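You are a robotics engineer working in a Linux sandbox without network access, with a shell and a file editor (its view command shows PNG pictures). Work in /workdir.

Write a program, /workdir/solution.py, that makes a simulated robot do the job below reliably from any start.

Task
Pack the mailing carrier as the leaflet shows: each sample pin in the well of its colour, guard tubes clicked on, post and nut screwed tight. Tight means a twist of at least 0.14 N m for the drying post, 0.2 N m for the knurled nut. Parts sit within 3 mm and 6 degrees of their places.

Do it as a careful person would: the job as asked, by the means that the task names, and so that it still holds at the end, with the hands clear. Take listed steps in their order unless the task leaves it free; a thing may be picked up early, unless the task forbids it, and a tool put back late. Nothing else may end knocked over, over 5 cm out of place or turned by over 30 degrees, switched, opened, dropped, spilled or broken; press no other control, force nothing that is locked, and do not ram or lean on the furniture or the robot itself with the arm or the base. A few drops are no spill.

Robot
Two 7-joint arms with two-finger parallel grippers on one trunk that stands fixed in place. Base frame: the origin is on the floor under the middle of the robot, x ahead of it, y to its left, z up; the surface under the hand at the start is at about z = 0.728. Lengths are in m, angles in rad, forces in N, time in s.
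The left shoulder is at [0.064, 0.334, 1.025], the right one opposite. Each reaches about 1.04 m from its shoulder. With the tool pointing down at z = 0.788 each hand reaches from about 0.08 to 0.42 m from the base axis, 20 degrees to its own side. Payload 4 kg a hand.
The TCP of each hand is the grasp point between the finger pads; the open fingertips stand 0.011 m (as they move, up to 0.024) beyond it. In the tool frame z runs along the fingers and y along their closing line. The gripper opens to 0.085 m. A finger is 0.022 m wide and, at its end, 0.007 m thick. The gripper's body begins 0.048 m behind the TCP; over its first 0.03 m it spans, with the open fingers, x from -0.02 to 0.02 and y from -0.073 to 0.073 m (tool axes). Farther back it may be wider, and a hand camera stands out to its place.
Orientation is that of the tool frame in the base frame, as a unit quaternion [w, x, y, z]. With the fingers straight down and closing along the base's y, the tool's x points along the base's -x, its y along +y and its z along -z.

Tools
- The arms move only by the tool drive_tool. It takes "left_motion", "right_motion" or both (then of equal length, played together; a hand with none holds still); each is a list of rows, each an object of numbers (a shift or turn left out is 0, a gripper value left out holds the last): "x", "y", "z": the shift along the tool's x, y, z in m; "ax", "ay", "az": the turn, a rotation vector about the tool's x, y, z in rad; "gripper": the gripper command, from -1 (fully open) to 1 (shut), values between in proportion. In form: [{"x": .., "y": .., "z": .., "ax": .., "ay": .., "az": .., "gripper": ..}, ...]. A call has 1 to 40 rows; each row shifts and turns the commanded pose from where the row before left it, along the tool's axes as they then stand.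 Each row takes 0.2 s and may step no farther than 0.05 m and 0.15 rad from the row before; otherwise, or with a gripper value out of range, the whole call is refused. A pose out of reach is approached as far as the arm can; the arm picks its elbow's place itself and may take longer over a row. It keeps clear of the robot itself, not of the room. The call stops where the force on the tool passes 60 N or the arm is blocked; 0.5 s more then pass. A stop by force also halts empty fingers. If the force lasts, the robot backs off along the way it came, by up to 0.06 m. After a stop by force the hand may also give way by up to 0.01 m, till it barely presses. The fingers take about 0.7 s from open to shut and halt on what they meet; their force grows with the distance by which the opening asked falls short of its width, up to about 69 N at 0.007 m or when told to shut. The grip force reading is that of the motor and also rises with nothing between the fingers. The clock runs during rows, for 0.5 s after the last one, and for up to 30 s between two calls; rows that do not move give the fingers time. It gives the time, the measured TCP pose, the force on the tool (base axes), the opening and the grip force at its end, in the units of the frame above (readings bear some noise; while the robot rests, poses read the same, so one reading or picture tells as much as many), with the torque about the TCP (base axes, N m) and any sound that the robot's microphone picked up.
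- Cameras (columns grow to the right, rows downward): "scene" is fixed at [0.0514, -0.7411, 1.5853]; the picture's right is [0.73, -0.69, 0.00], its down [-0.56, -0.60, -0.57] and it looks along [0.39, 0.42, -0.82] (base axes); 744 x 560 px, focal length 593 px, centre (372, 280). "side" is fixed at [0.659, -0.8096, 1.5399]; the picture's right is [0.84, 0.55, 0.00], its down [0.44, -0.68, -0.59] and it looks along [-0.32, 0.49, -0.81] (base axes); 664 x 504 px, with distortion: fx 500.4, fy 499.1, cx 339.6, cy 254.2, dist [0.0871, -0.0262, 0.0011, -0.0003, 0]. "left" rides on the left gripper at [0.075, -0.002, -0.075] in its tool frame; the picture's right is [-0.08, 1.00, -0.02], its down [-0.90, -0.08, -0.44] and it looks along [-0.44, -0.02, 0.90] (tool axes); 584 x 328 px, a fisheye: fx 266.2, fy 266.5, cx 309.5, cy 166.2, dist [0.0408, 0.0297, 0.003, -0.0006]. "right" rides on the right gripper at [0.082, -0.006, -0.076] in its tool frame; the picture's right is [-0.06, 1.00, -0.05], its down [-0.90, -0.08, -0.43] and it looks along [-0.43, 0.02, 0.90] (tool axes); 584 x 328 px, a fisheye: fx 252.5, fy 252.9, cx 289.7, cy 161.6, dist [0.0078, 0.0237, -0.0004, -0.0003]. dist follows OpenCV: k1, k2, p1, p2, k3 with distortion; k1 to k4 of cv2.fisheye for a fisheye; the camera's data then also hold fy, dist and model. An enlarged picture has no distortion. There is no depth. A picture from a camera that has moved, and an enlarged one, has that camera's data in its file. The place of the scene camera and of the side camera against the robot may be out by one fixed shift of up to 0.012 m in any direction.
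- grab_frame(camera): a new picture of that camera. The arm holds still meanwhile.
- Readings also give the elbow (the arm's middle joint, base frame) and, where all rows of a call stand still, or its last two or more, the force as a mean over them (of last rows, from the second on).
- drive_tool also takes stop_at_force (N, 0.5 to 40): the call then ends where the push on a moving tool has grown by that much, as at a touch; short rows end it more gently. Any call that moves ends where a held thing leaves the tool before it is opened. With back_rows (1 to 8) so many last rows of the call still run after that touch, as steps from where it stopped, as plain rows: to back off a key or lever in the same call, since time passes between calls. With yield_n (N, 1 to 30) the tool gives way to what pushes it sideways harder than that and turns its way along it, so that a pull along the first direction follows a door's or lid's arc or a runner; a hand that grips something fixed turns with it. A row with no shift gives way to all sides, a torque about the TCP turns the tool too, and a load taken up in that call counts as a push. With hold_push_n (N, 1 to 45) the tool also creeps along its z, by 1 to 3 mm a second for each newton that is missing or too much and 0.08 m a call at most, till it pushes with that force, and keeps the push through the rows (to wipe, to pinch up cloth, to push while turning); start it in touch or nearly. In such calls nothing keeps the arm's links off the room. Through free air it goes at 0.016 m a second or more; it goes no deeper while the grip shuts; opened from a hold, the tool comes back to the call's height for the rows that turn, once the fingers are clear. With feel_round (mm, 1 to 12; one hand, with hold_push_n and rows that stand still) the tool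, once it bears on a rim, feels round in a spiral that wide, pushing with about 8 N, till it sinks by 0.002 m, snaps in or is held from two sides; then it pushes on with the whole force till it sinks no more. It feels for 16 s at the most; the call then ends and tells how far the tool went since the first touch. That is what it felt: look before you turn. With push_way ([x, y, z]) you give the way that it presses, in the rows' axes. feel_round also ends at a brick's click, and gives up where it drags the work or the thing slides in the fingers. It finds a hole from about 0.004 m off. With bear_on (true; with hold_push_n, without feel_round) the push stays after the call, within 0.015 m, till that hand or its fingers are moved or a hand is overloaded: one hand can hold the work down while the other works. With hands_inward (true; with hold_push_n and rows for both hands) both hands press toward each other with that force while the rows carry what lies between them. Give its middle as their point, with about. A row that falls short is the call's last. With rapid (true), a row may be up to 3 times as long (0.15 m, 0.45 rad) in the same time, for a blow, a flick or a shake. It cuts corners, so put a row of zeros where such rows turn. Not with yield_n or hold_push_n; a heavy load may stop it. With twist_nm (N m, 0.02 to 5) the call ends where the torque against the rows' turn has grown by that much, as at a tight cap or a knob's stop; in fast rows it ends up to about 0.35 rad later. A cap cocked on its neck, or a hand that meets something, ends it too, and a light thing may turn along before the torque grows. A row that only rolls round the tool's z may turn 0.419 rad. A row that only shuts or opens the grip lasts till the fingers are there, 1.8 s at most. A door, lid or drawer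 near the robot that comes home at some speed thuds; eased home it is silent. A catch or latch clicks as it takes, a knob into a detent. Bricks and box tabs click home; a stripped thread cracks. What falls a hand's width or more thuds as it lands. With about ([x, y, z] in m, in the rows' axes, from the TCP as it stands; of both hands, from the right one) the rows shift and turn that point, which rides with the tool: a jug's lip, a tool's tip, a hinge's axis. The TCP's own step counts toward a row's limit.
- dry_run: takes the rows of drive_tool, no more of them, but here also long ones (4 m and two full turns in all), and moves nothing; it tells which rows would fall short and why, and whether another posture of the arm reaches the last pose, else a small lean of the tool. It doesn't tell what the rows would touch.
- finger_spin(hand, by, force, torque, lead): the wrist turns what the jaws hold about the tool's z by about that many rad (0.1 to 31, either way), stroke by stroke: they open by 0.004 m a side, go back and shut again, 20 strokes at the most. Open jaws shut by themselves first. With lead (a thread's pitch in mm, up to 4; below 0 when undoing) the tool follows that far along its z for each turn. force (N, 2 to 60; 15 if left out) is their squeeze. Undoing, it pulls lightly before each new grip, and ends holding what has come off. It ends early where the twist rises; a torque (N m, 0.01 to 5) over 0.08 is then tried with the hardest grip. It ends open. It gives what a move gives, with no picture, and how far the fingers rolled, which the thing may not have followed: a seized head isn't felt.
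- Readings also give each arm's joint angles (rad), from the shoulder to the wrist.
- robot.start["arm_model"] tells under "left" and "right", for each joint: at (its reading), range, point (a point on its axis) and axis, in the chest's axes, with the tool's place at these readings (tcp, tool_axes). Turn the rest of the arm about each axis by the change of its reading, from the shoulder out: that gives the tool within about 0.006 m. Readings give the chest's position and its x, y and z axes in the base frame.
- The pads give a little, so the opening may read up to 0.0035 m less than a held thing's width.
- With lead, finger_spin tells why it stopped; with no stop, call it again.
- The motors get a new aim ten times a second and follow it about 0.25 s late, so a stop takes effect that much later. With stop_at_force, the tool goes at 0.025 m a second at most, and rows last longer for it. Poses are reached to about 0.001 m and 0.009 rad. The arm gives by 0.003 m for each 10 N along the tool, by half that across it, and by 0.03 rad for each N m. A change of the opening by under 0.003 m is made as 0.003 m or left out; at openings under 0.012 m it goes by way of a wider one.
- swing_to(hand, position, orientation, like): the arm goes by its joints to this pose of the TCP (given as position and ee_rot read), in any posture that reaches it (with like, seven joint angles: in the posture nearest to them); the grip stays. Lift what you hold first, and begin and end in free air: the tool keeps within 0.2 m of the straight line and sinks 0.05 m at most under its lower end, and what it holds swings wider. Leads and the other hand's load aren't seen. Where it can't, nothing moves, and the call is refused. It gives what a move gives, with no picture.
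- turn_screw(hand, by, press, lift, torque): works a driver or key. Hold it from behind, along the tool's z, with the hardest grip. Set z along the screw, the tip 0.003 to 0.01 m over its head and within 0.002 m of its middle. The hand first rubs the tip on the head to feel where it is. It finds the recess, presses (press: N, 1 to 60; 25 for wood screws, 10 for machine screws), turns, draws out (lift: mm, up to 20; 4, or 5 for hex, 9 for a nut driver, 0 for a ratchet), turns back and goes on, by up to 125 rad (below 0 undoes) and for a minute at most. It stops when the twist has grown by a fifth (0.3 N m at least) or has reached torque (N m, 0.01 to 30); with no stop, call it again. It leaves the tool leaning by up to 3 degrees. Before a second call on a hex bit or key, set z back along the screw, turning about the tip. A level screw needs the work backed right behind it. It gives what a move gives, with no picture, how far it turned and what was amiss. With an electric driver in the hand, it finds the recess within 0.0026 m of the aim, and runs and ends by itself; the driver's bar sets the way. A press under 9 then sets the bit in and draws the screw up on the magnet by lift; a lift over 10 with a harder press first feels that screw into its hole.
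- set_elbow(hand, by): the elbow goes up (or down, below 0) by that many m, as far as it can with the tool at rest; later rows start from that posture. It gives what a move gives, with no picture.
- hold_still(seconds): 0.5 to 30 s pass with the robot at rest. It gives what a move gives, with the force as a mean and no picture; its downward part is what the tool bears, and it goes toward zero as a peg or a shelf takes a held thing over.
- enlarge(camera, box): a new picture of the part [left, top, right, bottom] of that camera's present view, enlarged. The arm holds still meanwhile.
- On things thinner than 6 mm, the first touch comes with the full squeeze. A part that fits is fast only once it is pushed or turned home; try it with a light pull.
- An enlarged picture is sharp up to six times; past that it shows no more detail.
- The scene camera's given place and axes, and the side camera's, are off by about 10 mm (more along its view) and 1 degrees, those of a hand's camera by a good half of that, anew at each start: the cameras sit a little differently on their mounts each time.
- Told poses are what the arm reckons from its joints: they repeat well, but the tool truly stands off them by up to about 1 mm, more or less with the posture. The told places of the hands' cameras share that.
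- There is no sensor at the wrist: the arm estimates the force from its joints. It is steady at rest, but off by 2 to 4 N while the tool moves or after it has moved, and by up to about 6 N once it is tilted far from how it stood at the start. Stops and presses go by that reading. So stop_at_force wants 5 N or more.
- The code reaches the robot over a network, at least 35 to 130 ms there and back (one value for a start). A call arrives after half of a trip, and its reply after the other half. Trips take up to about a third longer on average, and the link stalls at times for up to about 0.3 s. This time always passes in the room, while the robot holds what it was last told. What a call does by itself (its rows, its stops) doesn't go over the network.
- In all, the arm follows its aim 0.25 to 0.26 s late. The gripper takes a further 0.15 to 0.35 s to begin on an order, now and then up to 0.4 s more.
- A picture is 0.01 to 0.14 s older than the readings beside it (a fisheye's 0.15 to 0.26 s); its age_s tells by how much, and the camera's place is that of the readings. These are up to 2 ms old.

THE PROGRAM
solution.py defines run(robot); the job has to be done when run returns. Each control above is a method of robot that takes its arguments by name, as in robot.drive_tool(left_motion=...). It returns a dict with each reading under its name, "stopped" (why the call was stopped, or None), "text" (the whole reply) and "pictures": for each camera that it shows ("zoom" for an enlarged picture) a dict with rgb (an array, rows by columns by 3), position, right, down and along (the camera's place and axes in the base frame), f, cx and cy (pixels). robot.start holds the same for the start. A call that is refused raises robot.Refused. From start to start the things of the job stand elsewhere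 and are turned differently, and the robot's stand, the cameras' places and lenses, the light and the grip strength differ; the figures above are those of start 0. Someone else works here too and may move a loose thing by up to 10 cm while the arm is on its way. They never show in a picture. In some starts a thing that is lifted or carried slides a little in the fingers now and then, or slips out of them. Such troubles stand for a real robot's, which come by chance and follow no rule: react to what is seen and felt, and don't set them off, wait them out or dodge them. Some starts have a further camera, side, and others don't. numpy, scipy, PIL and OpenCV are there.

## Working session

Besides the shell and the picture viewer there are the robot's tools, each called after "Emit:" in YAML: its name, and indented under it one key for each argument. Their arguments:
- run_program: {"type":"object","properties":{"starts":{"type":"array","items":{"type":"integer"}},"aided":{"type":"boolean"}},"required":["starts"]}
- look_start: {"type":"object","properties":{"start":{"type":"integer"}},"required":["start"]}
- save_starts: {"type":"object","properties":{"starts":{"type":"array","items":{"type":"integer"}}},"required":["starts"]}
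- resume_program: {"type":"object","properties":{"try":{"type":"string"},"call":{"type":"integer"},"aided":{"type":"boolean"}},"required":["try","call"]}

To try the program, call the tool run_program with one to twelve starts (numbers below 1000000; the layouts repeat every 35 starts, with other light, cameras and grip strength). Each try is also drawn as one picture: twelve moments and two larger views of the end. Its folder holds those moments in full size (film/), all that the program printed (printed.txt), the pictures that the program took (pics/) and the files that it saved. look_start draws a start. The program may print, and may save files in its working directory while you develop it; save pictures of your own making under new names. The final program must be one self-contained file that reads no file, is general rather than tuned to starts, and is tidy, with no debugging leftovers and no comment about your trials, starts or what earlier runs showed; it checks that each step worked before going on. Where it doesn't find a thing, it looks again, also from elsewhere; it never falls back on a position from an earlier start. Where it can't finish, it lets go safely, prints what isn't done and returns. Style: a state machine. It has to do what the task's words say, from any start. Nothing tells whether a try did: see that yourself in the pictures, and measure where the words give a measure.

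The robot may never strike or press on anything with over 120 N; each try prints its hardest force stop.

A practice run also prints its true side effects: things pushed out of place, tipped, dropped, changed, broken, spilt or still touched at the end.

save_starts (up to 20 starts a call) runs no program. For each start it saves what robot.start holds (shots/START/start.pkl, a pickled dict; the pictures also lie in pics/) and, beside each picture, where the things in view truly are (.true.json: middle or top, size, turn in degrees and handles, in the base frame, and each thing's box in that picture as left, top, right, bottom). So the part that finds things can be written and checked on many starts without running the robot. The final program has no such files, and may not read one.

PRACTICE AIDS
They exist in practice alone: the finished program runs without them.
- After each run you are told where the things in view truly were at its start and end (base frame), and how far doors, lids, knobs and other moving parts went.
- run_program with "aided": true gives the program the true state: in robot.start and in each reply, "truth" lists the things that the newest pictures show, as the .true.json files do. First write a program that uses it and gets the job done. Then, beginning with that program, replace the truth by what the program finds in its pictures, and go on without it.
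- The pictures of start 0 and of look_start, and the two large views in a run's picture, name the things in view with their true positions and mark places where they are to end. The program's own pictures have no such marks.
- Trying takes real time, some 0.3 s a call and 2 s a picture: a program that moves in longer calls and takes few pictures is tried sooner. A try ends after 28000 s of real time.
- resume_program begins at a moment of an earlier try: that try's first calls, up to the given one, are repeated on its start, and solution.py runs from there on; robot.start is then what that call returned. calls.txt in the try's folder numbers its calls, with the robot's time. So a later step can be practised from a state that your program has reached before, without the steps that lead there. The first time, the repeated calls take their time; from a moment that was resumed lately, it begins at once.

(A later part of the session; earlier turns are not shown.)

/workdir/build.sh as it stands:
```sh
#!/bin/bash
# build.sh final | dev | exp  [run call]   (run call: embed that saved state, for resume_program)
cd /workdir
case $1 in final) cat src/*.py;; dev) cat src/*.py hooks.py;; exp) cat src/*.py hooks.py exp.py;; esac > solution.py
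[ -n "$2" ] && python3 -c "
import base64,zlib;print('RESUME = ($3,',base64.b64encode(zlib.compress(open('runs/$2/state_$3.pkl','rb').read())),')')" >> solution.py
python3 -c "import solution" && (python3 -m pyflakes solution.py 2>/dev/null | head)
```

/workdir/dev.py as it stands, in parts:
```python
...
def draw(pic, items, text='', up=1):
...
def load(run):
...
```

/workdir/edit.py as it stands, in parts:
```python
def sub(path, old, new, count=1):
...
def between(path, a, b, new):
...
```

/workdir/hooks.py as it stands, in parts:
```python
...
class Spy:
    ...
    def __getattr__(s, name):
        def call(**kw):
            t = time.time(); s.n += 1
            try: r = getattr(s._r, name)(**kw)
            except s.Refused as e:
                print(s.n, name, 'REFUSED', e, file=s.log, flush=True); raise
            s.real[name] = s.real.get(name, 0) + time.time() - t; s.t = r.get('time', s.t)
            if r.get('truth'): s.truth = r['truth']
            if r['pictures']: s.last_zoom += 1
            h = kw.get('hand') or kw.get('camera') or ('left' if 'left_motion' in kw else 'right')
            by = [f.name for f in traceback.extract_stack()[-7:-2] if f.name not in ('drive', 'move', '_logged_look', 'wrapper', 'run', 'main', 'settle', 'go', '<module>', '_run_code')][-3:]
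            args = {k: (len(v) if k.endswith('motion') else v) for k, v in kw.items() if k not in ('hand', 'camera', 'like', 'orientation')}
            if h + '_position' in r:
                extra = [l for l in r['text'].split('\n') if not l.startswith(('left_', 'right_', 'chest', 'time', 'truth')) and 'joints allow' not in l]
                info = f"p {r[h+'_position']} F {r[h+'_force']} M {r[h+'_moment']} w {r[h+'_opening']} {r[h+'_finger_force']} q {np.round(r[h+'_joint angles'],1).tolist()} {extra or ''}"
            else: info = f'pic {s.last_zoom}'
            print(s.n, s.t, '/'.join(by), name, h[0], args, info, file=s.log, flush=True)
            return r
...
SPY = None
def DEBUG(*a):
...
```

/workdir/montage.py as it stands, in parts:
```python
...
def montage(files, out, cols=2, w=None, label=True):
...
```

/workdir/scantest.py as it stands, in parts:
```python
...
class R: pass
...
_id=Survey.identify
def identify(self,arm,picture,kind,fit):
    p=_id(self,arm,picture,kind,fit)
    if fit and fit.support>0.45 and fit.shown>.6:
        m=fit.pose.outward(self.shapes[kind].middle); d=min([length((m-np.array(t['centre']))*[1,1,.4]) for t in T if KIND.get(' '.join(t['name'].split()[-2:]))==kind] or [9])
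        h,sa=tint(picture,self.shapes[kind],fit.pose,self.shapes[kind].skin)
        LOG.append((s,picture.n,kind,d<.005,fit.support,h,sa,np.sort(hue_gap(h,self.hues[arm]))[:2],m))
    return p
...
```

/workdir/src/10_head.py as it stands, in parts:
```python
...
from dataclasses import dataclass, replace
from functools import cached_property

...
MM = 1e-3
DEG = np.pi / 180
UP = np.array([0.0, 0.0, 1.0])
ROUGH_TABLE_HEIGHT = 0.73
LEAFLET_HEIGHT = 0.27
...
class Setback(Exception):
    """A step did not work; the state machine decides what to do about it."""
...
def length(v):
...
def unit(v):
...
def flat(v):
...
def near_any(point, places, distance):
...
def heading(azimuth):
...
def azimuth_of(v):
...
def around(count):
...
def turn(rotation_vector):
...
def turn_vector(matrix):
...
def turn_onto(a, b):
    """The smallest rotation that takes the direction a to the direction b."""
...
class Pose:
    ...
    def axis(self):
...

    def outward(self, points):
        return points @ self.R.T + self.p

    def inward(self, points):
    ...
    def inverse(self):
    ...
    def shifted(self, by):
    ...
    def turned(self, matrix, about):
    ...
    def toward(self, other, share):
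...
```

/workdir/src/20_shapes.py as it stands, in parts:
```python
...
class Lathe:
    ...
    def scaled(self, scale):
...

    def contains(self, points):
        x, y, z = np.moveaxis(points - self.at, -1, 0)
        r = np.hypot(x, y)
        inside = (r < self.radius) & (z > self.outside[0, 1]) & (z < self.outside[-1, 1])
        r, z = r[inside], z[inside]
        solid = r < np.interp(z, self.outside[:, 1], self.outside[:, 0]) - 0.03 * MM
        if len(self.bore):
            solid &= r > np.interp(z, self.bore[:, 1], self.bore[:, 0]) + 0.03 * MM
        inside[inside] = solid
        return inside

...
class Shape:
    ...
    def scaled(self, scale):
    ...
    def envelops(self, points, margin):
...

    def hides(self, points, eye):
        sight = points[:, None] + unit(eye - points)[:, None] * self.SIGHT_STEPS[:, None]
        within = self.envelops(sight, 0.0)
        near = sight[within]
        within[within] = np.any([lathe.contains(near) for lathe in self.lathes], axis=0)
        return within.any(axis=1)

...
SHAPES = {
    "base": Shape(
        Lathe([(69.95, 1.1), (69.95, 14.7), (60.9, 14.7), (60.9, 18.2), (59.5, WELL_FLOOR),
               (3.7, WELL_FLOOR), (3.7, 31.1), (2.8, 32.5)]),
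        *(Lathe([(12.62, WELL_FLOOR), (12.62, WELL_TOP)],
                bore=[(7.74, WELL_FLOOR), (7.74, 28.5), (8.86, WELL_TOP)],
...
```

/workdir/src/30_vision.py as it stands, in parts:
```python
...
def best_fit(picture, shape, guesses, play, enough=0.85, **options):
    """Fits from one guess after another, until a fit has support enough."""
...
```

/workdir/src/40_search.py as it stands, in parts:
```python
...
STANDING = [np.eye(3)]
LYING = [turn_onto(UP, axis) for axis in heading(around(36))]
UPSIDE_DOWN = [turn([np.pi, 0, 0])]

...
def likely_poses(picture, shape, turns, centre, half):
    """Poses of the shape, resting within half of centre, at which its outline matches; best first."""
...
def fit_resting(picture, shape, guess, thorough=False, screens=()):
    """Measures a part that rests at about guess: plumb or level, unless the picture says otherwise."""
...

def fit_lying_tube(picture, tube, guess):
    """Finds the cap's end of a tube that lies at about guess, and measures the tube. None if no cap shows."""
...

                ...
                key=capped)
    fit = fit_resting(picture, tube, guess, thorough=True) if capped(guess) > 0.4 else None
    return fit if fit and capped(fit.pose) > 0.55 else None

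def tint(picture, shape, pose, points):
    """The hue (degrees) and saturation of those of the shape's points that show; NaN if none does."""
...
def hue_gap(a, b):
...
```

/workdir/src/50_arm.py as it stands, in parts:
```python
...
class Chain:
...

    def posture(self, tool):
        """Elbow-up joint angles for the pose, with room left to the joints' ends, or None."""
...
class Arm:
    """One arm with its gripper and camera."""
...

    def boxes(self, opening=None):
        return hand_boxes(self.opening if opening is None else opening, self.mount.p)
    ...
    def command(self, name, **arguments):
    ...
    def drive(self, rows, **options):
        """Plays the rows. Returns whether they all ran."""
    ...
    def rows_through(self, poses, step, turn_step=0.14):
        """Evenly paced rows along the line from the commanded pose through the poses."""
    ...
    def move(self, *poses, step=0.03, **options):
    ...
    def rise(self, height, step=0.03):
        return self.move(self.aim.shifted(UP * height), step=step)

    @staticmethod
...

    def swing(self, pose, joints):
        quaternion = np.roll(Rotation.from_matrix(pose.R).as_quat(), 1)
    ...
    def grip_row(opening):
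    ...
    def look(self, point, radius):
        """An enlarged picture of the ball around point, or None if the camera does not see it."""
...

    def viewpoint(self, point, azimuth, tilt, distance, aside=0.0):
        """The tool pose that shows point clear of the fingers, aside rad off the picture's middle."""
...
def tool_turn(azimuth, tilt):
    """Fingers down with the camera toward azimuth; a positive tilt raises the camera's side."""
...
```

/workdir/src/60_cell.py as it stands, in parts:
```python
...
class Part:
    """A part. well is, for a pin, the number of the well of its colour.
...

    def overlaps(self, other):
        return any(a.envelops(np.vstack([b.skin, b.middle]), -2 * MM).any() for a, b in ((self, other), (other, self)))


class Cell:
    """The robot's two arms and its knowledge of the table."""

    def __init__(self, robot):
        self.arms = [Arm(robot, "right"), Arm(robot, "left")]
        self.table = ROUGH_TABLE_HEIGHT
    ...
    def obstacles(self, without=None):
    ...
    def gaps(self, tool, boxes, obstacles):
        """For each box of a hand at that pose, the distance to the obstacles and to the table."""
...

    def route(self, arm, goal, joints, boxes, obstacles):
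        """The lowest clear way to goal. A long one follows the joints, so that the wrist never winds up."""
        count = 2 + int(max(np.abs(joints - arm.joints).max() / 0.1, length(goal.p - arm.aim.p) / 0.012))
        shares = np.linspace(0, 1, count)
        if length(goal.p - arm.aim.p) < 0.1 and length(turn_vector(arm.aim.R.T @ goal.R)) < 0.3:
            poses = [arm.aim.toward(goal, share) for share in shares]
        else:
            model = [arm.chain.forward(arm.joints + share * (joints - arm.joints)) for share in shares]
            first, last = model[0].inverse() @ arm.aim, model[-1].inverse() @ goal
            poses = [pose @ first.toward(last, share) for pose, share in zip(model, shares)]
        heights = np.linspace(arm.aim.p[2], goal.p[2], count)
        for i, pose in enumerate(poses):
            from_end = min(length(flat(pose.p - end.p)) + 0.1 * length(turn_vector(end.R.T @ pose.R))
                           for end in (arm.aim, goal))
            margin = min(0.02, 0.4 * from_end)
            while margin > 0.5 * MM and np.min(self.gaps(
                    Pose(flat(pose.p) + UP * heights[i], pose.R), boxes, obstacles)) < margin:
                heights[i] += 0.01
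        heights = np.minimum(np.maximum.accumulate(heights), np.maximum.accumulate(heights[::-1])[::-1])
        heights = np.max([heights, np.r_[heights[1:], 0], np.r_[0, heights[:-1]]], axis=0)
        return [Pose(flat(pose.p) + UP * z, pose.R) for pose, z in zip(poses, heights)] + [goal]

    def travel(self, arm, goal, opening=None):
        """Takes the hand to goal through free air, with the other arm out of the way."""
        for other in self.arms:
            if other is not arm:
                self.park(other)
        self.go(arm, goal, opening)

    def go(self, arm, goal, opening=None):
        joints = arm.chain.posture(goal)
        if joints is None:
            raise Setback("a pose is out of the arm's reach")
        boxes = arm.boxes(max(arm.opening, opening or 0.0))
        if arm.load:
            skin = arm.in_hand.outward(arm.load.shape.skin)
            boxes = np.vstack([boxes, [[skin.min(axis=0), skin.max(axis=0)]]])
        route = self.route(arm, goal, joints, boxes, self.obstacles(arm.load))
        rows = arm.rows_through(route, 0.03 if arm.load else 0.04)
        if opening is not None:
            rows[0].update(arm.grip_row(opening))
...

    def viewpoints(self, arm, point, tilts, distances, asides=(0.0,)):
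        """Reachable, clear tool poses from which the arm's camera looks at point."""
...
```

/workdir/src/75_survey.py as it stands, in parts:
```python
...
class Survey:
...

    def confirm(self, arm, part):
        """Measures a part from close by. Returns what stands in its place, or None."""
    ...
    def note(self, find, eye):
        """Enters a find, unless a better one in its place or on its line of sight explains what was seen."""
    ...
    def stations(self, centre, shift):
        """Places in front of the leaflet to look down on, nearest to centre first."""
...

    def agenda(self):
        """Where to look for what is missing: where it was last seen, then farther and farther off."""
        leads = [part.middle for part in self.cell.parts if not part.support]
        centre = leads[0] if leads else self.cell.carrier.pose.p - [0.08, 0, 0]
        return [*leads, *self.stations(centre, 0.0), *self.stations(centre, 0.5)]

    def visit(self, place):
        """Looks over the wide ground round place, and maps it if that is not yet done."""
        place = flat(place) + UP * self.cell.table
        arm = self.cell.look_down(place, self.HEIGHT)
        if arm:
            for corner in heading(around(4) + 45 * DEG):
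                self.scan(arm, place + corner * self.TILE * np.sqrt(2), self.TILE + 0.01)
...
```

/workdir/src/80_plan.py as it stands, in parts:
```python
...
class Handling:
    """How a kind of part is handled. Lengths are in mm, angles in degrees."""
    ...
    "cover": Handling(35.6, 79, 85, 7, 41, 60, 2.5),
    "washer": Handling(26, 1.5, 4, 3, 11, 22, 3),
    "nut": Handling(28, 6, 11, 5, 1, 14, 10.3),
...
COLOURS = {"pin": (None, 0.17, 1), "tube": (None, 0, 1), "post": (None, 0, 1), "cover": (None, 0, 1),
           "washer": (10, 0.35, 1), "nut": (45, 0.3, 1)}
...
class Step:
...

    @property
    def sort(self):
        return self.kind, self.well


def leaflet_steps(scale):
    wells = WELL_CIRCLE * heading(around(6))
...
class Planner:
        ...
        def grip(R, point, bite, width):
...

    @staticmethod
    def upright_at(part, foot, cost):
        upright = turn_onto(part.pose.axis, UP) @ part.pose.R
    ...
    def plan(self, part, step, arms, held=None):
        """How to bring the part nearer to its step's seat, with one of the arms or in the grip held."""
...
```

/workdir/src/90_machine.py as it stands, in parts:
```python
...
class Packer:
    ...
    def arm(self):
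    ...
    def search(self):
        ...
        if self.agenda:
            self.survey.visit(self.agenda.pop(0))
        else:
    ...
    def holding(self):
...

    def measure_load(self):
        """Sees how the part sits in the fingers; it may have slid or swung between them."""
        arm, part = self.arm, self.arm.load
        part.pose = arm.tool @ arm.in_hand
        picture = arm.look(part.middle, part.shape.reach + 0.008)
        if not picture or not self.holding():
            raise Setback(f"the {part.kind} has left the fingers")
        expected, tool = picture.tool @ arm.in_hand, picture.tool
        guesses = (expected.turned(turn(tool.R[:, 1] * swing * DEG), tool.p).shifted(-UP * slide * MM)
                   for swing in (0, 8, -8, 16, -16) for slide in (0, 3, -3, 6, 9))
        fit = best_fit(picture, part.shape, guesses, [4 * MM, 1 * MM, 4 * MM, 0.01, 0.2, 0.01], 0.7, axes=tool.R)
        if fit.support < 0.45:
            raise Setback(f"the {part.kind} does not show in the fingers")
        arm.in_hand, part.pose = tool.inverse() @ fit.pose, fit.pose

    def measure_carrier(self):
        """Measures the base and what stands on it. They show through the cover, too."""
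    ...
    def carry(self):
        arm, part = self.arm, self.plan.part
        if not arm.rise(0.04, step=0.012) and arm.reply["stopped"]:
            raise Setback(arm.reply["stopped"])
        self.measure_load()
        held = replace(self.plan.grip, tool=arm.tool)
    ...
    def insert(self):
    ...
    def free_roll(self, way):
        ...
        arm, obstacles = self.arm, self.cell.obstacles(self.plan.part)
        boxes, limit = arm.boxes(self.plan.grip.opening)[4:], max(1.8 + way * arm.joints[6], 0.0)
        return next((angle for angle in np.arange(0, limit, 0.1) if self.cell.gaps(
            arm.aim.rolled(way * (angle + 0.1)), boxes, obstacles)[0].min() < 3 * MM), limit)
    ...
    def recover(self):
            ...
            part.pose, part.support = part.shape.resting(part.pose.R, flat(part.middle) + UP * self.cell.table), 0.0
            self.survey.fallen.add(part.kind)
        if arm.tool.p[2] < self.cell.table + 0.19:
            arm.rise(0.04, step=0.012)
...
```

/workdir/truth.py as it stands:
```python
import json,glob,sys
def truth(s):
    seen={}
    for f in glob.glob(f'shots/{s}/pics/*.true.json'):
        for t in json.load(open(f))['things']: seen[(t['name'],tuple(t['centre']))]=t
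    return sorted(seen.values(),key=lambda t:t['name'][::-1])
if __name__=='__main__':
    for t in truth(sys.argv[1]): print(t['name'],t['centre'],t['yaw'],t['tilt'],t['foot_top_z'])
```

```bash
cd /workdir && python3 log.py 014_start3 1005 1095 | grep '# scan\|SETBACK\|# fitted\|# plan\|close_f\|set_down/let' | sed -E 's/ carrier .*//; s/ F \[.*//; s/ cpu.*//' | cut -c1-200 | uniq | head -40; echo; python3 log.py 014_start7 1738 1756 | grep '# ' | cut -c1-150;  python3 log.py 014_start3 426 440 | grep '# ' | cut -c1-150
```

```text
1007 1643.5 set_down/let_go r {1} p [.4636 .0201 .7454]
 # plan tube None [469. 34. 741.] [ 0. -0. 1.] right tilt 0 w 36 cost .6 1.3 to [.566 .113 .804]
 # plan tube None [469. 34. 741.] [-0. -0. 1.] right tilt 0 w 36 cost .6 1.3 to [.566 .113 .804]
1017 1657.4 take/close_fingers/grip r {1} p [.4687 .0347 .7602]
 # plan tube None [469. 34. 780.] [ 0. -0. 1.] right tilt 0 w 36 cost .6 1.3 to [.565 .113 .804]
 # fitted tube [.28 .28 .03] .14 .94
 # SETBACK there is no tube that can be taken
 # scan pic 396 gone [(tu (314 78 741) .0)] new [(tu (209 98 740) .54)] missing 0
 # scan pic 397 gone [(po (256 -80 796) .76) (po (234 -69 787) .63)] new [(tu (223 8 737) .55)] missing 0
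 # scan pic 398 gone [] new [(tu (369 44 726) .83)] missing 0
 # plan tube None [369. 44. 726.] [-.04 -.01 -1. ] left tilt -35 w 36 cost 2.6 28.9 to [.463 .052 .746]
 # plan tube None [223. 8. 737.] [-.04 .16 -.99] left tilt -34 w 36 cost 2.9 29.2 to [.463 .052 .746]
 # plan tube None [209. 98. 740.] [-.12 .02 -.99] left tilt -42 w 36 cost 2.7 29.0 to [.463 .052 .746]
 # plan tube None [369. 44. 726.] [-.04 -.01 -1. ] left tilt -35 w 36 cost 2.4 28.7 to [.463 .052 .746]
 # plan tube None [223. 8. 737.] [-.04 .16 -.99] left tilt -34 w 36 cost 2.7 29.0 to [.463 .052 .746]
 # plan tube None [209. 98. 740.] [-.12 .02 -.99] left tilt -42 w 36 cost 2.5 28.8 to [.463 .052 .746]
 # scan pic 400 gone [(tu (369 44 726) .83)] new [(tu (368 45 734) .96)] missing 0
 # plan tube None [368. 45. 734.] [ 0. 0. -1.] left tilt -37 w 36 cost 2.3 28.6 to [.463 .052 .746]
 # plan tube None [223. 8. 737.] [-.04 .16 -.99] left tilt -32 w 36 cost 2.8 29.1 to [.463 .052 .746]
 # plan tube None [209. 98. 740.] [-.12 .02 -.99] left tilt -42 w 36 cost 2.6 28.9 to [.463 .052 .746]
 # plan tube None [366. 43. 741.] [-0. 0. 1.] left tilt 0 w 36 cost .8 1.4 to [.548 .069 .804]
1066 1774.4 take/close_fingers/grip l {1} p [.367 .044 .761]
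 # plan tube None [367. 44. 781.] [0. 0. 1.] left tilt 0 w 36 cost .8 1.4 to [.548 .069 .804]
 # fitted tube [ .11 -.47 -.03] .11 .94
 # plan post None [519. 217. 797.] [-0. 0. 1.] left tilt 0 w 38 cost .5 1.1 to [.595 .075 .828]
 # plan post None [519. 218. 790.] [ 0. -0. 1.] left tilt 0 w 38 cost .6 1.3 to [.595 .075 .828]

 # fit approach pic 531 sup .96 shown .92 moved [-.7 -.75 1.29] deg .0
 # plan cover None [ 788. -102. 771.] [-0. 0. 1.] right tilt 20 w 47 cost 1.3 1.9 to [.611 .012 .842] cpu .06
 # fit take pic 532 sup .1 shown .92 moved [-.68 -.77 .24] deg .0
 # SETBACK the cover has shifted
 # STATE recover
 # plan cover None [ 788. -102. 771.] [-0. 0. 1.] right tilt 20 w 47 cost 1.3 1.9 to [.611 .012 .842] cpu .08
 # scan pic 533 gone [(co (788 -102 771) .96)] new [(co (804 -167 772) .88)] missing 0
 # plan cover None [ 804. -167. 772.] [-0. -0. 1.] right tilt 20 w 47 cost 1.3 1.9 to [.611 .012 .842] cpu .07
 # plan cover None [ 804. -167. 771.] [-0. -0. 1.] right tilt 20 w 47 cost 1.4 1.9 to [.611 .012 .842] cpu .06
 # STATE approach
 # fit approach pic 535 sup .95 shown .93 moved [ .18 .15 -.11] deg .0
 # plan cover None [ 804. -167. 771.] [0. 0. 1.] right tilt 20 w 47 cost 1.4 2.0 to [.611 .012 .842] cpu .06
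 # fit approach pic 165 sup .49 shown 1.0 moved [-2.79 -.8 -.77] deg .0
 # fit approach pic 165 sup .53 shown 1.0 moved [-1.08 -.6 -.61] deg .0
 # fit approach pic 165 sup .69 shown 1.0 moved [.02 1.28 9.59] deg .0
 # fit approach pic 165 sup .89 shown 1.0 moved [.34 .52 2.27] deg .06
 # plan tube None [314. 78. 741.] [0. 0. 1.] right tilt 10 w 36 cost 1.2 1.7 to [.64 .078 .806] cpu .26
 # fit take pic 166 sup .23 shown 1.0 moved [-.07 .15 .86] deg .0
 # SETBACK the tube has shifted
 # STATE recover
 # plan tube None [314. 78. 741.] [0. 0. 1.] right tilt 10 w 36 cost 1.2 1.7 to [.64 .078 .806] cpu .45
 # scan pic 167 gone [(tu (314 78 741) .89)] new [(tu (314 78 741) .0)] missing 1
```

```bash
cd /workdir && cat edit.py && cat > tmp/e1.py <<'E'
import sys; sys.path.insert(0,'/workdir')
from edit import *
sub('50_arm','''    def posture(self, tool):''','''    def joint_path(self, start, goal, count):
        """Joint angles from start to goal. The wrist bends over to its other side untwisted, or it would flip."""
        path = np.linspace(start, goal, count)
        if start[5] * goal[5] < 0:
            low, high = sorted((start, goal), key=lambda joints: joints[5])
            twist = np.interp(path[:, 5], [low[5], low[5] / 3, high[5] / 3, high[5]], [low[4], 0, 0, high[4]])
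            limit = max(self.HIGH[6], abs(start[6]))
            path[:, 6] = np.clip(path[:, 6] + (path[:, 4] - twist) * np.cos(path[:, 5]), -limit, limit)
            path[:, 4] = twist
        return path

    def posture(self, tool):''')
sub('50_arm','''    def boxes(self, opening=None):''','''    @property
    def tangled(self):
        """Whether the upper arm or the forearm has turned over."""
        return np.abs(self.joints[[2, 4]]).max() > 1.8

    def boxes(self, opening=None):''')
between('60_cell','    def route(self','    def viewpoints(','''    def route(self, arm, goal, joints, boxes, obstacles):
        """The lowest clear way to goal. A long one follows the joints, so that the wrist never winds up."""
        count = 2 + int(max(np.abs(joints - arm.joints).max() / 0.08, length(goal.p - arm.aim.p) / 0.012))
        shares = np.linspace(0, 1, count)
        if goal.close_to(arm.aim):
            poses = [arm.aim.toward(goal, share) for share in shares]
        else:
            model = list(map(arm.chain.forward, arm.chain.joint_path(arm.joints, joints, count)))
            first, last = model[0].inverse() @ arm.aim, model[-1].inverse() @ goal
            poses = [pose @ first.toward(last, share) for pose, share in zip(model, shares)]
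        heights = np.linspace(arm.aim.p[2], goal.p[2], count)
        for i, pose in enumerate(poses):
            from_end = min(length(flat(pose.p - end.p)) + 0.1 * length(turn_vector(end.R.T @ pose.R))
                           for end in (arm.aim, goal))
            margin = min(0.02, 0.4 * from_end)
            while margin > 0.5 * MM and np.min(self.gaps(
                    Pose(flat(pose.p) + UP * heights[i], pose.R), boxes, obstacles)) < margin:
                heights[i] += 0.01
        heights = np.minimum(np.maximum.accumulate(heights), np.maximum.accumulate(heights[::-1])[::-1])
        heights = np.max([heights, np.r_[heights[1:], 0], np.r_[0, heights[:-1]]], axis=0)
        return [Pose(flat(pose.p) + UP * z, pose.R) for pose, z in zip(poses, heights)] + [goal]

    def travel(self, arm, goal, opening=None):
        """Takes the hand to goal through free air, with the other arm out of the way."""
        for other in self.arms:
            if other is not arm:
                self.park(other)
        self.go(arm, goal, opening)

    def go(self, arm, goal, opening=None):
        joints = arm.chain.posture(goal)
        if joints is None:
            raise Setback("a pose is out of the arm's reach")
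        boxes = arm.boxes(max(arm.opening, opening or 0.0))
        if arm.load:
            skin = arm.in_hand.outward(arm.load.shape.skin)
            boxes = np.vstack([boxes, [[skin.min(axis=0), skin.max(axis=0)]]])
        for afresh in (arm.tangled and not goal.close_to(arm.aim), True):
            if afresh:
                self.untangle(arm)
            route = self.route(arm, goal, joints, boxes, self.obstacles(arm.load))
            rows = arm.rows_through(route, 0.03 if arm.load else 0.04)
            if opening is not None:
                rows[0].update(arm.grip_row(opening))
            if arm.drive(rows):
                arm.lift_elbow()
                return
            if arm.reply["stopped"]:
                raise Setback(arm.reply["stopped"])
        arm.chain.failed_postures.append(joints)
        raise Setback("the arm did not get to its goal")

    def untangle(self, arm):
        """Lifts the hand clear of everything and swings the arm back into a plain posture."""
        arm.rise(max(self.table + LEAFLET_HEIGHT + 0.03 - arm.aim.p[2], 0.0))
        azimuth = np.clip(azimuth_of(arm.tool.p - arm.chain.shoulder), -40 * DEG, 40 * DEG)
        if arm.reply["stopped"] or not any(arm.swing(arm.drawn_back(azimuth, reach)) for reach in (0.42, 0.33, 0.5)):
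            raise Setback("the arm could not be untangled")

    def park(self, arm):
        """Draws an arm back in front of its own shoulder, out of the other's way."""
        rest = arm.drawn_back(np.sign(arm.chain.shoulder[1]) * 25 * DEG, 0.28)
        if length(arm.tool.p - rest.p) > 0.02:
            self.go(arm, rest)

''')
between('50_arm','    def swing(self','    @staticmethod\n    def grip_row','''    def swing(self, pose):
        """Goes to the pose by the joints, into the plain posture. Returns whether the robot would."""
        quaternion = np.roll(Rotation.from_matrix(pose.R).as_quat(), 1)
        try:
            self.note(self.robot.swing_to(hand=self.side, position=pose.p.tolist(), orientation=quaternion.tolist(),
                                          like=self.chain.posture(pose).tolist()))
        except self.robot.Refused:
            return False
        return True

    def lift_elbow(self):
        if abs(self.joints[2]) > 0.5:
            self.note(self.command("set_elbow", hand=self.side, by=0.3))

''')
sub('50_arm','''    def viewpoint(self, point''','''    def drawn_back(self, azimuth, reach):
        """The pose high over the table, fingers down, that far from the shoulder."""
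        return Pose(flat(self.chain.shoulder) + reach * heading(azimuth) + UP * (ROUGH_TABLE_HEIGHT + 0.33),
                    tool_turn(azimuth, 0.0))

    def viewpoint(self, point''')
sub('10_head','''    def outward(self, points):''','''    def close_to(self, other):
        return length(self.p - other.p) < 0.1 and length(turn_vector(self.R.T @ other.R)) < 0.3

    def outward(self, points):''')
sub('90_machine','''        boxes, limit = arm.boxes(self.plan.grip.opening)[4:], max(1.8 + way * arm.joints[6], 0.0)
''','''        boxes = arm.boxes(self.plan.grip.opening)[4:]
        limit = max(1.8 - way * arm.chain.signs[6] * arm.joints[6], 0.0)
''')
E
python3 tmp/e1.py && ./build.sh dev; grep -h 'swing_to.*REFUSED' runs/*/spy.txt | cut -c1-300 | sed -E 's/^[0-9]+ //' | sort | uniq -c | head -5; grep -h 'swing_to' runs/*/spy.txt | wc -l
```

```text
def sub(path, old, new, count=1):
    path='/workdir/'+path; s=open(path).read(); assert old in s, (path, old[:60]); open(path,'w').write(s.replace(old,new,count))
def between(path, a, b, new):
    path='/workdir/'+path; s=open(path).read(); i=s.index(a); j=s.index(b,i) if b else len(s); open(path,'w').write(s[:i]+new+s[j:])
     17 swing_to REFUSED it found no way there; nothing moved
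96Traceback (most recent call last):
  File "/workdir/tmp/e1.py", line 3, in <module>
    sub('50_arm','''    def posture(self, tool):''','''    def joint_path(self, start, goal, count):
    ~~~^^^^^^^^^^^^^^^^^^^^^^^^^^^^^^^^^^^^^^^^^^^^^^^^^^^^^^^^^^^^^^^^^^^^^^^^^^^^^^^^^^^^^^^^^^^^^
            """Joint angles from start to goal. The wrist bends over to its other side untwisted, or it would flip."""
            ^^^^^^^^^^^^^^^^^^^^^^^^^^^^^^^^^^^^^^^^^^^^^^^^^^^^^^^^^^^^^^^^^^^^^^^^^^^^^^^^^^^^^^^^^^^^^^^^^^^^^^^^^^
    ...<8 lines>...
    
    
        def posture(self, tool):''')
        ^^^^^^^^^^^^^^^^^^^^^^^^^^^^
  File "/workdir/edit.py", line 2, in sub
    path='/workdir/'+path; s=open(path).read(); assert old in s, (path, old[:60]); open(path,'w').write(s.replace(old,new,count))
                             ~~~~^^^^^^
FileNotFoundError: [Errno 2] No such file or directory: '/workdir/50_arm'
```

```bash
cd /workdir && cat > edit.py <<'E'
def _p(path): return '/workdir/'+(path if '.' in path else f'src/{path}.py')
def sub(path, old, new, count=1):
    path=_p(path); s=open(path).read(); assert old in s, (path, old[:60]); open(path,'w').write(s.replace(old,new,count))
def between(path, a, b, new):
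    path=_p(path); s=open(path).read(); i=s.index(a); j=s.index(b,i) if b else len(s); open(path,'w').write(s[:i]+new+s[j:])
E
python3 tmp/e1.py && ./build.sh dev; grep -c 'swing_to.*REFUSED' runs/*/spy.txt | grep -v ':0'; for f in $(grep -l 'swing_to.*REFUSED' runs/*/spy.txt); do grep -B2 'swing_to.*REFUSED' $f | head -2 | sed -E 's/ F \[.* q / q /' | cut -c1-330; done
```

```text
runs/008_start10/spy.txt:4
runs/011_start0/spy.txt:11
runs/011_start11/spy.txt:2
356 549.4 visit/look_down/travel drive_tool l {'left_motion': 6} p [0.1475, -0.2641, 1.0549] q [1.3, 0.5, -0.1, 1.2, 0.0, 1.2, 0.1] ['left hand out of reach, approached as far as the arm can: row 6 (row 6: the arm would meet the other arm; short by 0.025 m and 0.052 rad)']
357 550.1 travel/rise drive_tool l {'left_motion': 1} p [0.1476, -0.2641, 1.055] q [1.3, 0.5, -0.1, 1.2, 0.0, 1.2, 0.1] 
802 1135.6 carry/travel drive_tool r {'right_motion': 24} p [0.3714, -0.1869, 0.7953] q [1.6, 1.0, 0.6, 2.3, 1.1, 0.5, -3.0] ["right hand out of reach, approached as far as the arm can: row 23 (row 23: the arm would meet the robot's body; short by 0.014 m and 0.122 rad)"]
803 1137.6 travel/rise drive_tool r {'right_motion': 7} p [0.3717, -0.1861, 0.987] q [1.7, 0.3, 0.6, 2.2, 0.9, 1.0, -2.4] 
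349 457.6 take/travel drive_tool r {'right_motion': 1} p [0.4865, -0.0319, 0.8384] q [1.2, 1.6, 2.1, 1.6, 1.5, -2.1, -3.1] ['right hand out of reach, approached as far as the arm can: row 1 (row 1: joint 6, 7 at its end (1 is at the shoulder); short by 0.005 m and 0.052 rad)']
350 459.0 travel/rise drive_tool r {'right_motion': 6} p [0.486, -0.0336, 0.933] q [1.2, 1.4, 2.1, 1.4, 1.7, -2.1, -3.1] ['right hand out of reach, approached as far as the arm can: row 4 (row 4: joint 6, 7 at its end (1 is at the shoulder); short by 0.009 m and 0.0 rad)']
```

```bash
cd /workdir && cat > tmp/e2.py <<'E'
import sys; sys.path.insert(0,'/workdir')
from edit import *
between('60_cell','    def untangle','    def park','''    def untangle(self, arm):
        """Lifts the hand clear of everything and swings the arm back into a plain posture, if there is a way."""
        arm.rise(max(self.table + LEAFLET_HEIGHT + 0.03 - arm.aim.p[2], 0.0))
        azimuth = np.clip(azimuth_of(arm.tool.p - arm.chain.shoulder), -40 * DEG, 40 * DEG)
        for reach in (0.42, 0.33, 0.5):
            if arm.swing(arm.drawn_back(azimuth, reach)):
                break

''')
sub('50_arm','''        return self.move(self.aim.shifted(UP * height), step=step)
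''','''        if not self.move(self.aim.shifted(UP * height), step=step) and self.reply["stopped"]:
            raise Setback(self.reply["stopped"])
''')
sub('90_machine','''        if not arm.rise(0.04, step=0.012) and arm.reply["stopped"]:
            raise Setback(arm.reply["stopped"])
''','''        arm.rise(0.04, step=0.012)
''')
sub('40_search','''UPSIDE_DOWN = [''','''LEANING = [turn_onto(UP, unit(axis + UP * rise)) for axis in heading(around(24)) for rise in (-0.45, 0.45, 1.2)]
UPSIDE_DOWN = [''')
sub('20_shapes','''    def hides(self, points, eye):
        sight = points[:, None] + unit(eye - points)[:, None] * self.SIGHT_STEPS[:, None]
        within = self.envelops(sight, 0.0)
        near = sight[within]
        within[within] = np.any([lathe.contains(near) for lathe in self.lathes], axis=0)
''','''    def contains(self, points):
        return np.any([lathe.contains(points) for lathe in self.lathes], axis=0)

    def hides(self, points, eye):
        sight = points[:, None] + unit(eye - points)[:, None] * self.SIGHT_STEPS[:, None]
        within = self.envelops(sight, 0.0)
        within[within] = self.contains(sight[within])
''')
sub('60_cell','''    def overlaps(self, other):
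        return any(a.envelops(np.vstack([b.skin, b.middle]), -2 * MM).any() for a, b in ((self, other), (other, self)))
''','''    def overlaps(self, other):
        return any(a.envelops(np.vstack([b.skin, b.middle]), -2 * MM).any() for a, b in ((self, other), (other, self)))

    def bears(self, other):
        """Whether the other part touches this one from above without lying inside it."""
        core = self.pose.inward(0.8 * other.skin + 0.2 * other.middle)
        return (core[:, 2].min() > 0 and self.shape.contains(core).mean() < 0.2
                and cKDTree(self.skin).query(other.skin)[0].min() < 7 * MM)
''')
between('75_survey','    def identify','    def confirm','''    def astray(self, kind):
        """Whether a part of that kind has been lost, so that it may rest anywhere and in any way."""
        return kind in self.fallen or any(part.kind == kind and not part.support for part in self.cell.parts)

    def identify(self, arm, picture, kind, fit):
        """The part that a fit stands for, or None if its outline, colour or place is not that kind's."""
        if fit.support < (0.52 if kind == "tube" and fit.pose.lying else 0.6) or fit.shown < 0.35:
            return None
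        shape, carrier = self.shapes[kind], self.cell.carrier
        hue, saturation = tint(picture, shape, fit.pose, shape.skin)
        own_hue, palest, deepest = COLOURS[kind]
        if not palest <= saturation <= deepest or (own_hue is not None and hue_gap(hue, own_hue) > 20):
            return None
        well = int(hue_gap(hue, self.hues[arm]).argmin()) if kind == "pin" else None
        part = Part(kind, shape, fit.pose, well, fit.support)
        return part if not carrier.overlaps(part) or carrier.bears(part) else None

    def examine(self, arm, picture, part):
        """A known part as the picture shows it, or None if it is not there."""
        fit = fit_resting(picture, part.shape, part.pose, thorough=True, screens=[self.cell.carrier])
        return self.identify(arm, picture, part.kind, fit)

    def stances(self, kind):
        if not self.astray(kind):
            return [LYING if kind == "tube" else STANDING]
        return [STANDING, LYING, LEANING] + [UPSIDE_DOWN] * (kind in ("tube", "nut"))

    def finds(self, arm, picture, kind, ground, half, likely):
        """The parts of that kind that rest in the square round ground, in places that are likely."""
        shape = self.shapes[kind]
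        for turns in self.stances(kind):
            for _, guess in likely_poses(picture, shape, turns, ground, half)[:25]:
                if likely(Part(kind, shape, guess)):
                    measure = fit_lying_tube if kind == "tube" and guess.lying else fit_resting
                    fit = measure(picture, shape, guess, screens=[self.cell.carrier])
                    if fit and fit.shown > 0.6:
                        yield self.identify(arm, picture, kind, fit)

    def discover(self, arm, picture, kind, centre, half):
        """The parts of that kind in the square round centre: on the table or, if astray, on the carrier."""
        sheet, carrier = cKDTree(self.sheet), self.cell.carrier

        def in_the_open(part):
            sight = np.linspace(part.middle, picture.camera.p, 80)
            return (sheet.query(sight)[0].min() > 8 * MM and not carrier.envelops(sight, 0.0).any()
                    and not carrier.overlaps(part))

        ground = flat(centre) + UP * self.cell.table
        yield from self.finds(arm, picture, kind, ground + UP * (0.012 if kind == "post" else 0.004), half, in_the_open)
        if self.astray(kind) and np.abs(ground - carrier.pose.p).max() < half + carrier.shape.radius:
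            for level in np.arange(0.02, carrier.shape.height, 0.012):
                yield from self.finds(arm, picture, kind, ground + UP * level, half, carrier.bears)

''')
sub('40_search','def fit_lying_tube(picture, tube, guess):','def fit_lying_tube(picture, tube, guess, screens):')
sub('40_search','fit = fit_resting(picture, tube, guess, thorough=True) if capped','fit = fit_resting(picture, tube, guess, True, screens) if capped')
between('75_survey','    def agenda','    def visit','''    def agenda(self):
        """The looks to take for what is missing: where it was last seen, then farther and farther off."""
        carrier = self.cell.carrier.pose.p
        leads = [part.middle for part in self.cell.parts if not part.support]
        centre = leads[0] if leads else carrier - [0.08, 0, 0]
        close = [partial(self.inspect, lead, None) for lead in leads]
        if near_any(carrier, leads, 0.16):
            close += [partial(self.inspect, carrier + aside, None) for aside in 0.04 * heading(around(3))]
        places = (*leads, *self.stations(centre, 0.0), *self.stations(centre, 0.5))
        return close + [partial(self.visit, place) for place in places]

''')
sub('10_head','from functools import cached_property','from functools import cached_property, partial')
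sub('90_machine','self.survey.visit(self.agenda.pop(0))','self.agenda.pop(0)()')
sub('90_machine','''            self.survey.fallen.add(part.kind)
''','')
between('90_machine','    def measure_load','    def measure_carrier','''    def measure_load(self):
        """Sees how the part sits in the fingers; it may have slid or swung between them, and rubber squashes."""
        arm, part = self.arm, self.arm.load
        part.pose = arm.tool @ arm.in_hand
        picture = arm.look(part.middle, part.shape.reach + 0.008)
        if not picture or not self.holding():
            raise Setback(f"the {part.kind} has left the fingers")
        squashes = [0.0] + [1.01 - arm.opening / self.plan.grip.width] * (part.kind == "washer")
        fit = max((fit_held(picture, part.shape, arm.in_hand, squash) for squash in squashes),
                  key=lambda fit: fit.support)
        if fit.support < 0.45:
            raise Setback(f"the {part.kind} does not show in the fingers")
        arm.in_hand, part.pose = picture.tool.inverse() @ fit.pose, fit.pose

''')
sub('40_search','def fit_lying_tube','''def fit_held(picture, shape, in_hand, squash):
    """Measures a part between the fingers, squashed across them by that share of its width."""
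    tool = picture.tool
    pinch, pressed = tool.outward(UP * 0.018), np.eye(3) - squash * np.outer(tool.R[:, 1], tool.R[:, 1])
    guesses = ((tool @ in_hand).turned(pressed @ turn(tool.R[:, 1] * swing * DEG), pinch).shifted(-UP * slide * MM)
               for swing in sorted(range(-32, 33, 8), key=abs) for slide in (0, 3, -3, 6, 9))
    fit = best_fit(picture, shape, guesses, [4 * MM, 1 * MM, 4 * MM, 0.01, 0.2, 0.01], 0.7, axes=tool.R)
    relaxed = fit.pose.turned(np.linalg.inv(pressed), pinch)
    return replace(fit, pose=Pose(relaxed.p, turn(turn_vector(relaxed.R))))


def fit_lying_tube''')
sub('80_plan','Handling(26, 1.5, 4, 3, 11, 22, 3)','Handling(26, 1.5, 4, 3, 11, 22, 6)')
E
python3 tmp/e2.py && ./build.sh dev && cat scantest.py | head -30; grep -n 'rise(' src/*.py
```

```text
exec(open('/workdir/dev.py').read())
from truth import truth
class R: pass
KIND={'sample pin':'pin','guard tube':'tube','drying post':'post','carrier cover':'cover','sealing washer':'washer'}
LOG=[]
_id=Survey.identify
def identify(self,arm,picture,kind,fit):
    p=_id(self,arm,picture,kind,fit)
    if fit and fit.support>0.45 and fit.shown>.6:
        m=fit.pose.outward(self.shapes[kind].middle); d=min([length((m-np.array(t['centre']))*[1,1,.4]) for t in T if KIND.get(' '.join(t['name'].split()[-2:]))==kind] or [9])
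        h,sa=tint(picture,self.shapes[kind],fit.pose,self.shapes[kind].skin)
        LOG.append((s,picture.n,kind,d<.005,fit.support,h,sa,np.sort(hue_gap(h,self.hues[arm]))[:2],m))
    return p
Survey.identify=identify
for s in map(int,sys.argv[1:]):
    t0=time.time(); T=truth(s)
    pics,extra=load(s); r=R(); r.start=pickle.load(open(f'shots/{s}/start.pkl','rb'))
    cell=Cell(r); sc=extra['scale']; shapes={k:v.scaled(sc) for k,v in SHAPES.items()}
    cell.carrier=Part('base',shapes['base'],Pose(*extra['base'])); cell.table=extra['base'][0][2]
    f=f'tmp/pre{s}.pkl'
    if not os.path.exists(f):
        hues=[]
        for arm in cell.arms:
            H=[]
            for p in pics:
                if p.meta['radius']==0.085 and p.meta['side']==arm.side:
                    g=spot_carrier(p,shapes['base'],cell.carrier.pose.p,0.04,[-.01,0,.01])
                    if g:
                        g=g@Pose(np.zeros(3),turn(UP*np.round(azimuth_of((g.R.T@cell.carrier.pose.R)[:,0])/(60*DEG))*60*DEG)); H.append(well_hues(p,shapes['base'],g))
            hues.append(middle_hue(H))
src/50_arm.py:154:    def rise(self, height, step=0.03):
src/60_cell.py:136:        arm.rise(max(self.table + LEAFLET_HEIGHT + 0.03 - arm.aim.p[2], 0.0))
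src/90_machine.py:223:        arm.rise(0.04, step=0.012)
src/90_machine.py:250:        arm.rise(0.05, step=0.012)
src/90_machine.py:310:        arm.rise(0.04, step=0.012)
src/90_machine.py:317:        arm.rise(0.01)
src/90_machine.py:408:        self.arm.rise(0.05, step=0.012)
src/90_machine.py:435:            arm.rise(0.04, step=0.012)
src/90_machine.py:449:            self.arm.rise(0.1, step=0.012)
```

```bash
cd /workdir && cp exp.py tmp/exp_screw.py && cat > exp.py <<'E'

# ---- experiment: let parts fall on purpose, to practise the recovery ----
_drive = Arm.drive
DROPS = None
def _dropping(self, rows, **options):
    global DROPS, RNG
    if DROPS is None:
        RNG = np.random.default_rng(int(abs(SPY.start['left_position'][0] + 7 * SPY.start['right_position'][1]) * 1e4) + SEED)
        DROPS = {'pin': [int(RNG.integers(0, 6))], 'tube': [int(RNG.integers(0, 6)), int(RNG.integers(7, 13))], str(RNG.choice(['washer', 'nut', 'washer', 'nut', 'post', 'cover'])): [0]}
    names = [f.name for f in traceback.extract_stack()]
    if self.load and 'carry' in names and 'go' in names and 'park' not in names and len(rows) > 3:
        kind = self.load.kind
        due = 0 in DROPS.get(kind, [])
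        DROPS[kind] = [n - 1 for n in DROPS.get(kind, [])]
        if due:
            k = len(rows) - int(RNG.integers(1, 4)) if RNG.random() < 0.6 else int(RNG.integers(1, len(rows)))
            w = float(self.opening)
            _drive(self, rows[:k] + [self.grip_row(w + 0.012)] + [{}] * 3 + [self.grip_row(w - 0.0075)])
            r = SPY.grab_frame(camera='scene'); SPY.grab_frame(camera=self.side)
            T = [t for t in (r.get('truth') or []) if kind in t['name']]
            t = min(T, key=lambda t: length(flat(np.array(t['centre']) - self.tool.p)), default=None)
            DEBUG('DROP', kind, 'from', self.tool.p * 1e3, 'truth', t and {k: t[k] for k in ('centre', 'tilt') if k in t})
            self.reply = dict(self.reply, stopped='dropped on purpose')
            return False
    return _drive(self, rows, **options)
Arm.drive = _dropping
SEED = 1
LIMIT = 4000
E
python3 - <<'E'
import sys; sys.path.insert(0,'/workdir')
from edit import *
sub('hooks.py',"if r['pictures']: s.last_zoom += 1","if 'zoom' in r['pictures']: s.last_zoom += 1")
E
./build.sh exp
```

```text
(no output)
```

```bash
cd /workdir && cat > tmp/t6.py <<'E'
exec(open('/workdir/dev.py').read())
import io
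class _In(pickle.Unpickler):
    def persistent_load(s, k): return globals().get(k)
P,name=_In(open('runs/014_start6/state_157.pkl','rb')).load()
pics,x=load('/workdir/runs/014_start6'); byn={p.n:p for p in pics}
S=P.survey; S.fallen|={'pin','tube'}; c=P.cell.carrier
for n in range(66,72):
    p=byn[n]; arm=[a for a in P.cell.arms if a.side==p.meta['side']][0]
    if 'scan' not in p.meta['by']: continue
    for kind in ('pin','tube'):
        t=time.time(); F=[f for f in S.discover(arm,p,kind,p.meta['point'],0.095) if f]
        print(n,kind,round(time.time()-t,1),sorted({(f.well,*np.round((f.middle-c.pose.p)*1e3).astype(int).tolist(),round(f.support,2),round(float(f.pose.axis[2]),1)) for f in F},key=lambda r:-r[4])[:5])
E
python3 tmp/t6.py
```

```text
66 pin 6.0 [(0, 92, 112, 20, 0.78, 1.0), (5, 41, -23, 52, 0.74, 1.0), (5, 41, -23, 45, 0.73, 1.0), (0, 40, 19, 69, 0.68, 1.0), (0, 40, 19, 63, 0.67, 1.0)]
66 tube 6.5 [(None, 40, 19, 61, 1.0, -1.0), (None, 40, -22, 56, 1.0, -1.0), (None, 40, -23, 51, 0.88, 1.0), (None, 40, -21, 56, 0.82, 1.0), (None, 40, 19, 59, 0.73, 1.0)]
67 pin 7.3 [(2, 24, 152, 21, 0.77, 1.0), (5, 40, -22, 72, 0.75, 1.0), (5, 41, -23, 44, 0.72, 1.0), (0, 40, 19, 68, 0.68, 1.0), (0, 40, 19, 62, 0.68, 1.0)]
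67 tube 9.6 [(None, 5, 39, 64, 1.0, -1.0), (None, 40, 19, 57, 0.99, -1.0), (None, -31, -22, 62, 0.95, -1.0), (None, -34, -23, 48, 0.85, -1.0), (None, 5, 39, 66, 0.83, 1.0)]
68 pin 6.7 [(3, -113, -133, 21, 0.75, 1.0), (5, 41, -23, 47, 0.7, 1.0), (4, 5, -43, 68, 0.68, 1.0), (5, 40, -22, 69, 0.61, 1.0), (4, 4, -44, 51, 0.61, 1.0)]
68 tube 9.1 [(None, 4, -44, 53, 0.92, -1.0), (None, 40, -22, 52, 0.91, 1.0), (None, 41, -23, 39, 0.84, -1.0), (None, -34, -23, 49, 0.84, -1.0), (None, 40, -21, 57, 0.81, 1.0)]
69 pin 5.7 [(5, 41, -22, 60, 0.69, 1.0), (5, 40, -23, 50, 0.63, 1.0)]
69 tube 7.2 [(None, 40, -22, 56, 1.0, -1.0), (None, 40, -22, 51, 0.92, 1.0), (None, 40, -21, 55, 0.82, 1.0), (None, 40, -22, 56, 0.68, 1.0)]
70 pin 6.9 [(2, 24, 152, 21, 0.8, 1.0), (0, 92, 111, 21, 0.79, 1.0), (2, 24, 152, 21, 0.79, 1.0), (0, 35, 21, 72, 0.72, 1.0), (1, 0, 42, 67, 0.65, 1.0)]
70 tube 7.5 [(None, 36, 21, 62, 1.0, -1.0), (None, 0, 42, 62, 1.0, -1.0), (None, 35, 21, 59, 0.8, 1.0), (None, 0, 42, 63, 0.76, 1.0), (None, 0, 41, 55, 0.62, 1.0)]
71 pin 7.0 [(2, -35, 21, 60, 0.69, 1.0), (2, -35, 21, 68, 0.68, 1.0), (1, 0, 42, 68, 0.65, 1.0), (1, 0, 42, 58, 0.64, 1.0)]
71 tube 7.2 [(None, -35, 21, 61, 1.0, -1.0), (None, 0, 42, 55, 0.88, -1.0), (None, -36, 21, 54, 0.86, -1.0), (None, -35, 21, 63, 0.84, 1.0), (None, 0, 42, 63, 0.75, 1.0)]
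```

```bash
cd /workdir && cat > tmp/t7.py <<'E'
exec(open('/workdir/dev.py').read())
ims=[]
for run in ('014_start3','014_start8','014_start9'):
    pics,x=load('/workdir/runs/'+run); byn={p.n:p for p in pics}; sh=SHAPES['tube'].scaled(x['scale'])
    F=[f for f in x['fits'] if abs(f['lathes'][0][0][-1,1]-sh.height)<1e-5 and f['support']>.7]
    def facing_(f): P=Pose(*f['pose']); return -unit(byn[f['n']].camera.p-P.p)@P.axis
    f=max(F,key=facing_); ims.append(draw(byn[f['n']],[],f"{run} {f['n']} {facing_(f):.2f}"))
    f=[f for f in F if f['by']=='approach' and f['pose'][1][2,2]>.9][0]; ims.append(draw(byn[f['n']],[],f"{f['n']}"))
montage(ims[::2]+ims[1::2],'/workdir/tmp/fits.png',3,400)
E
python3 tmp/t7.py
```

```text
(no output)
```

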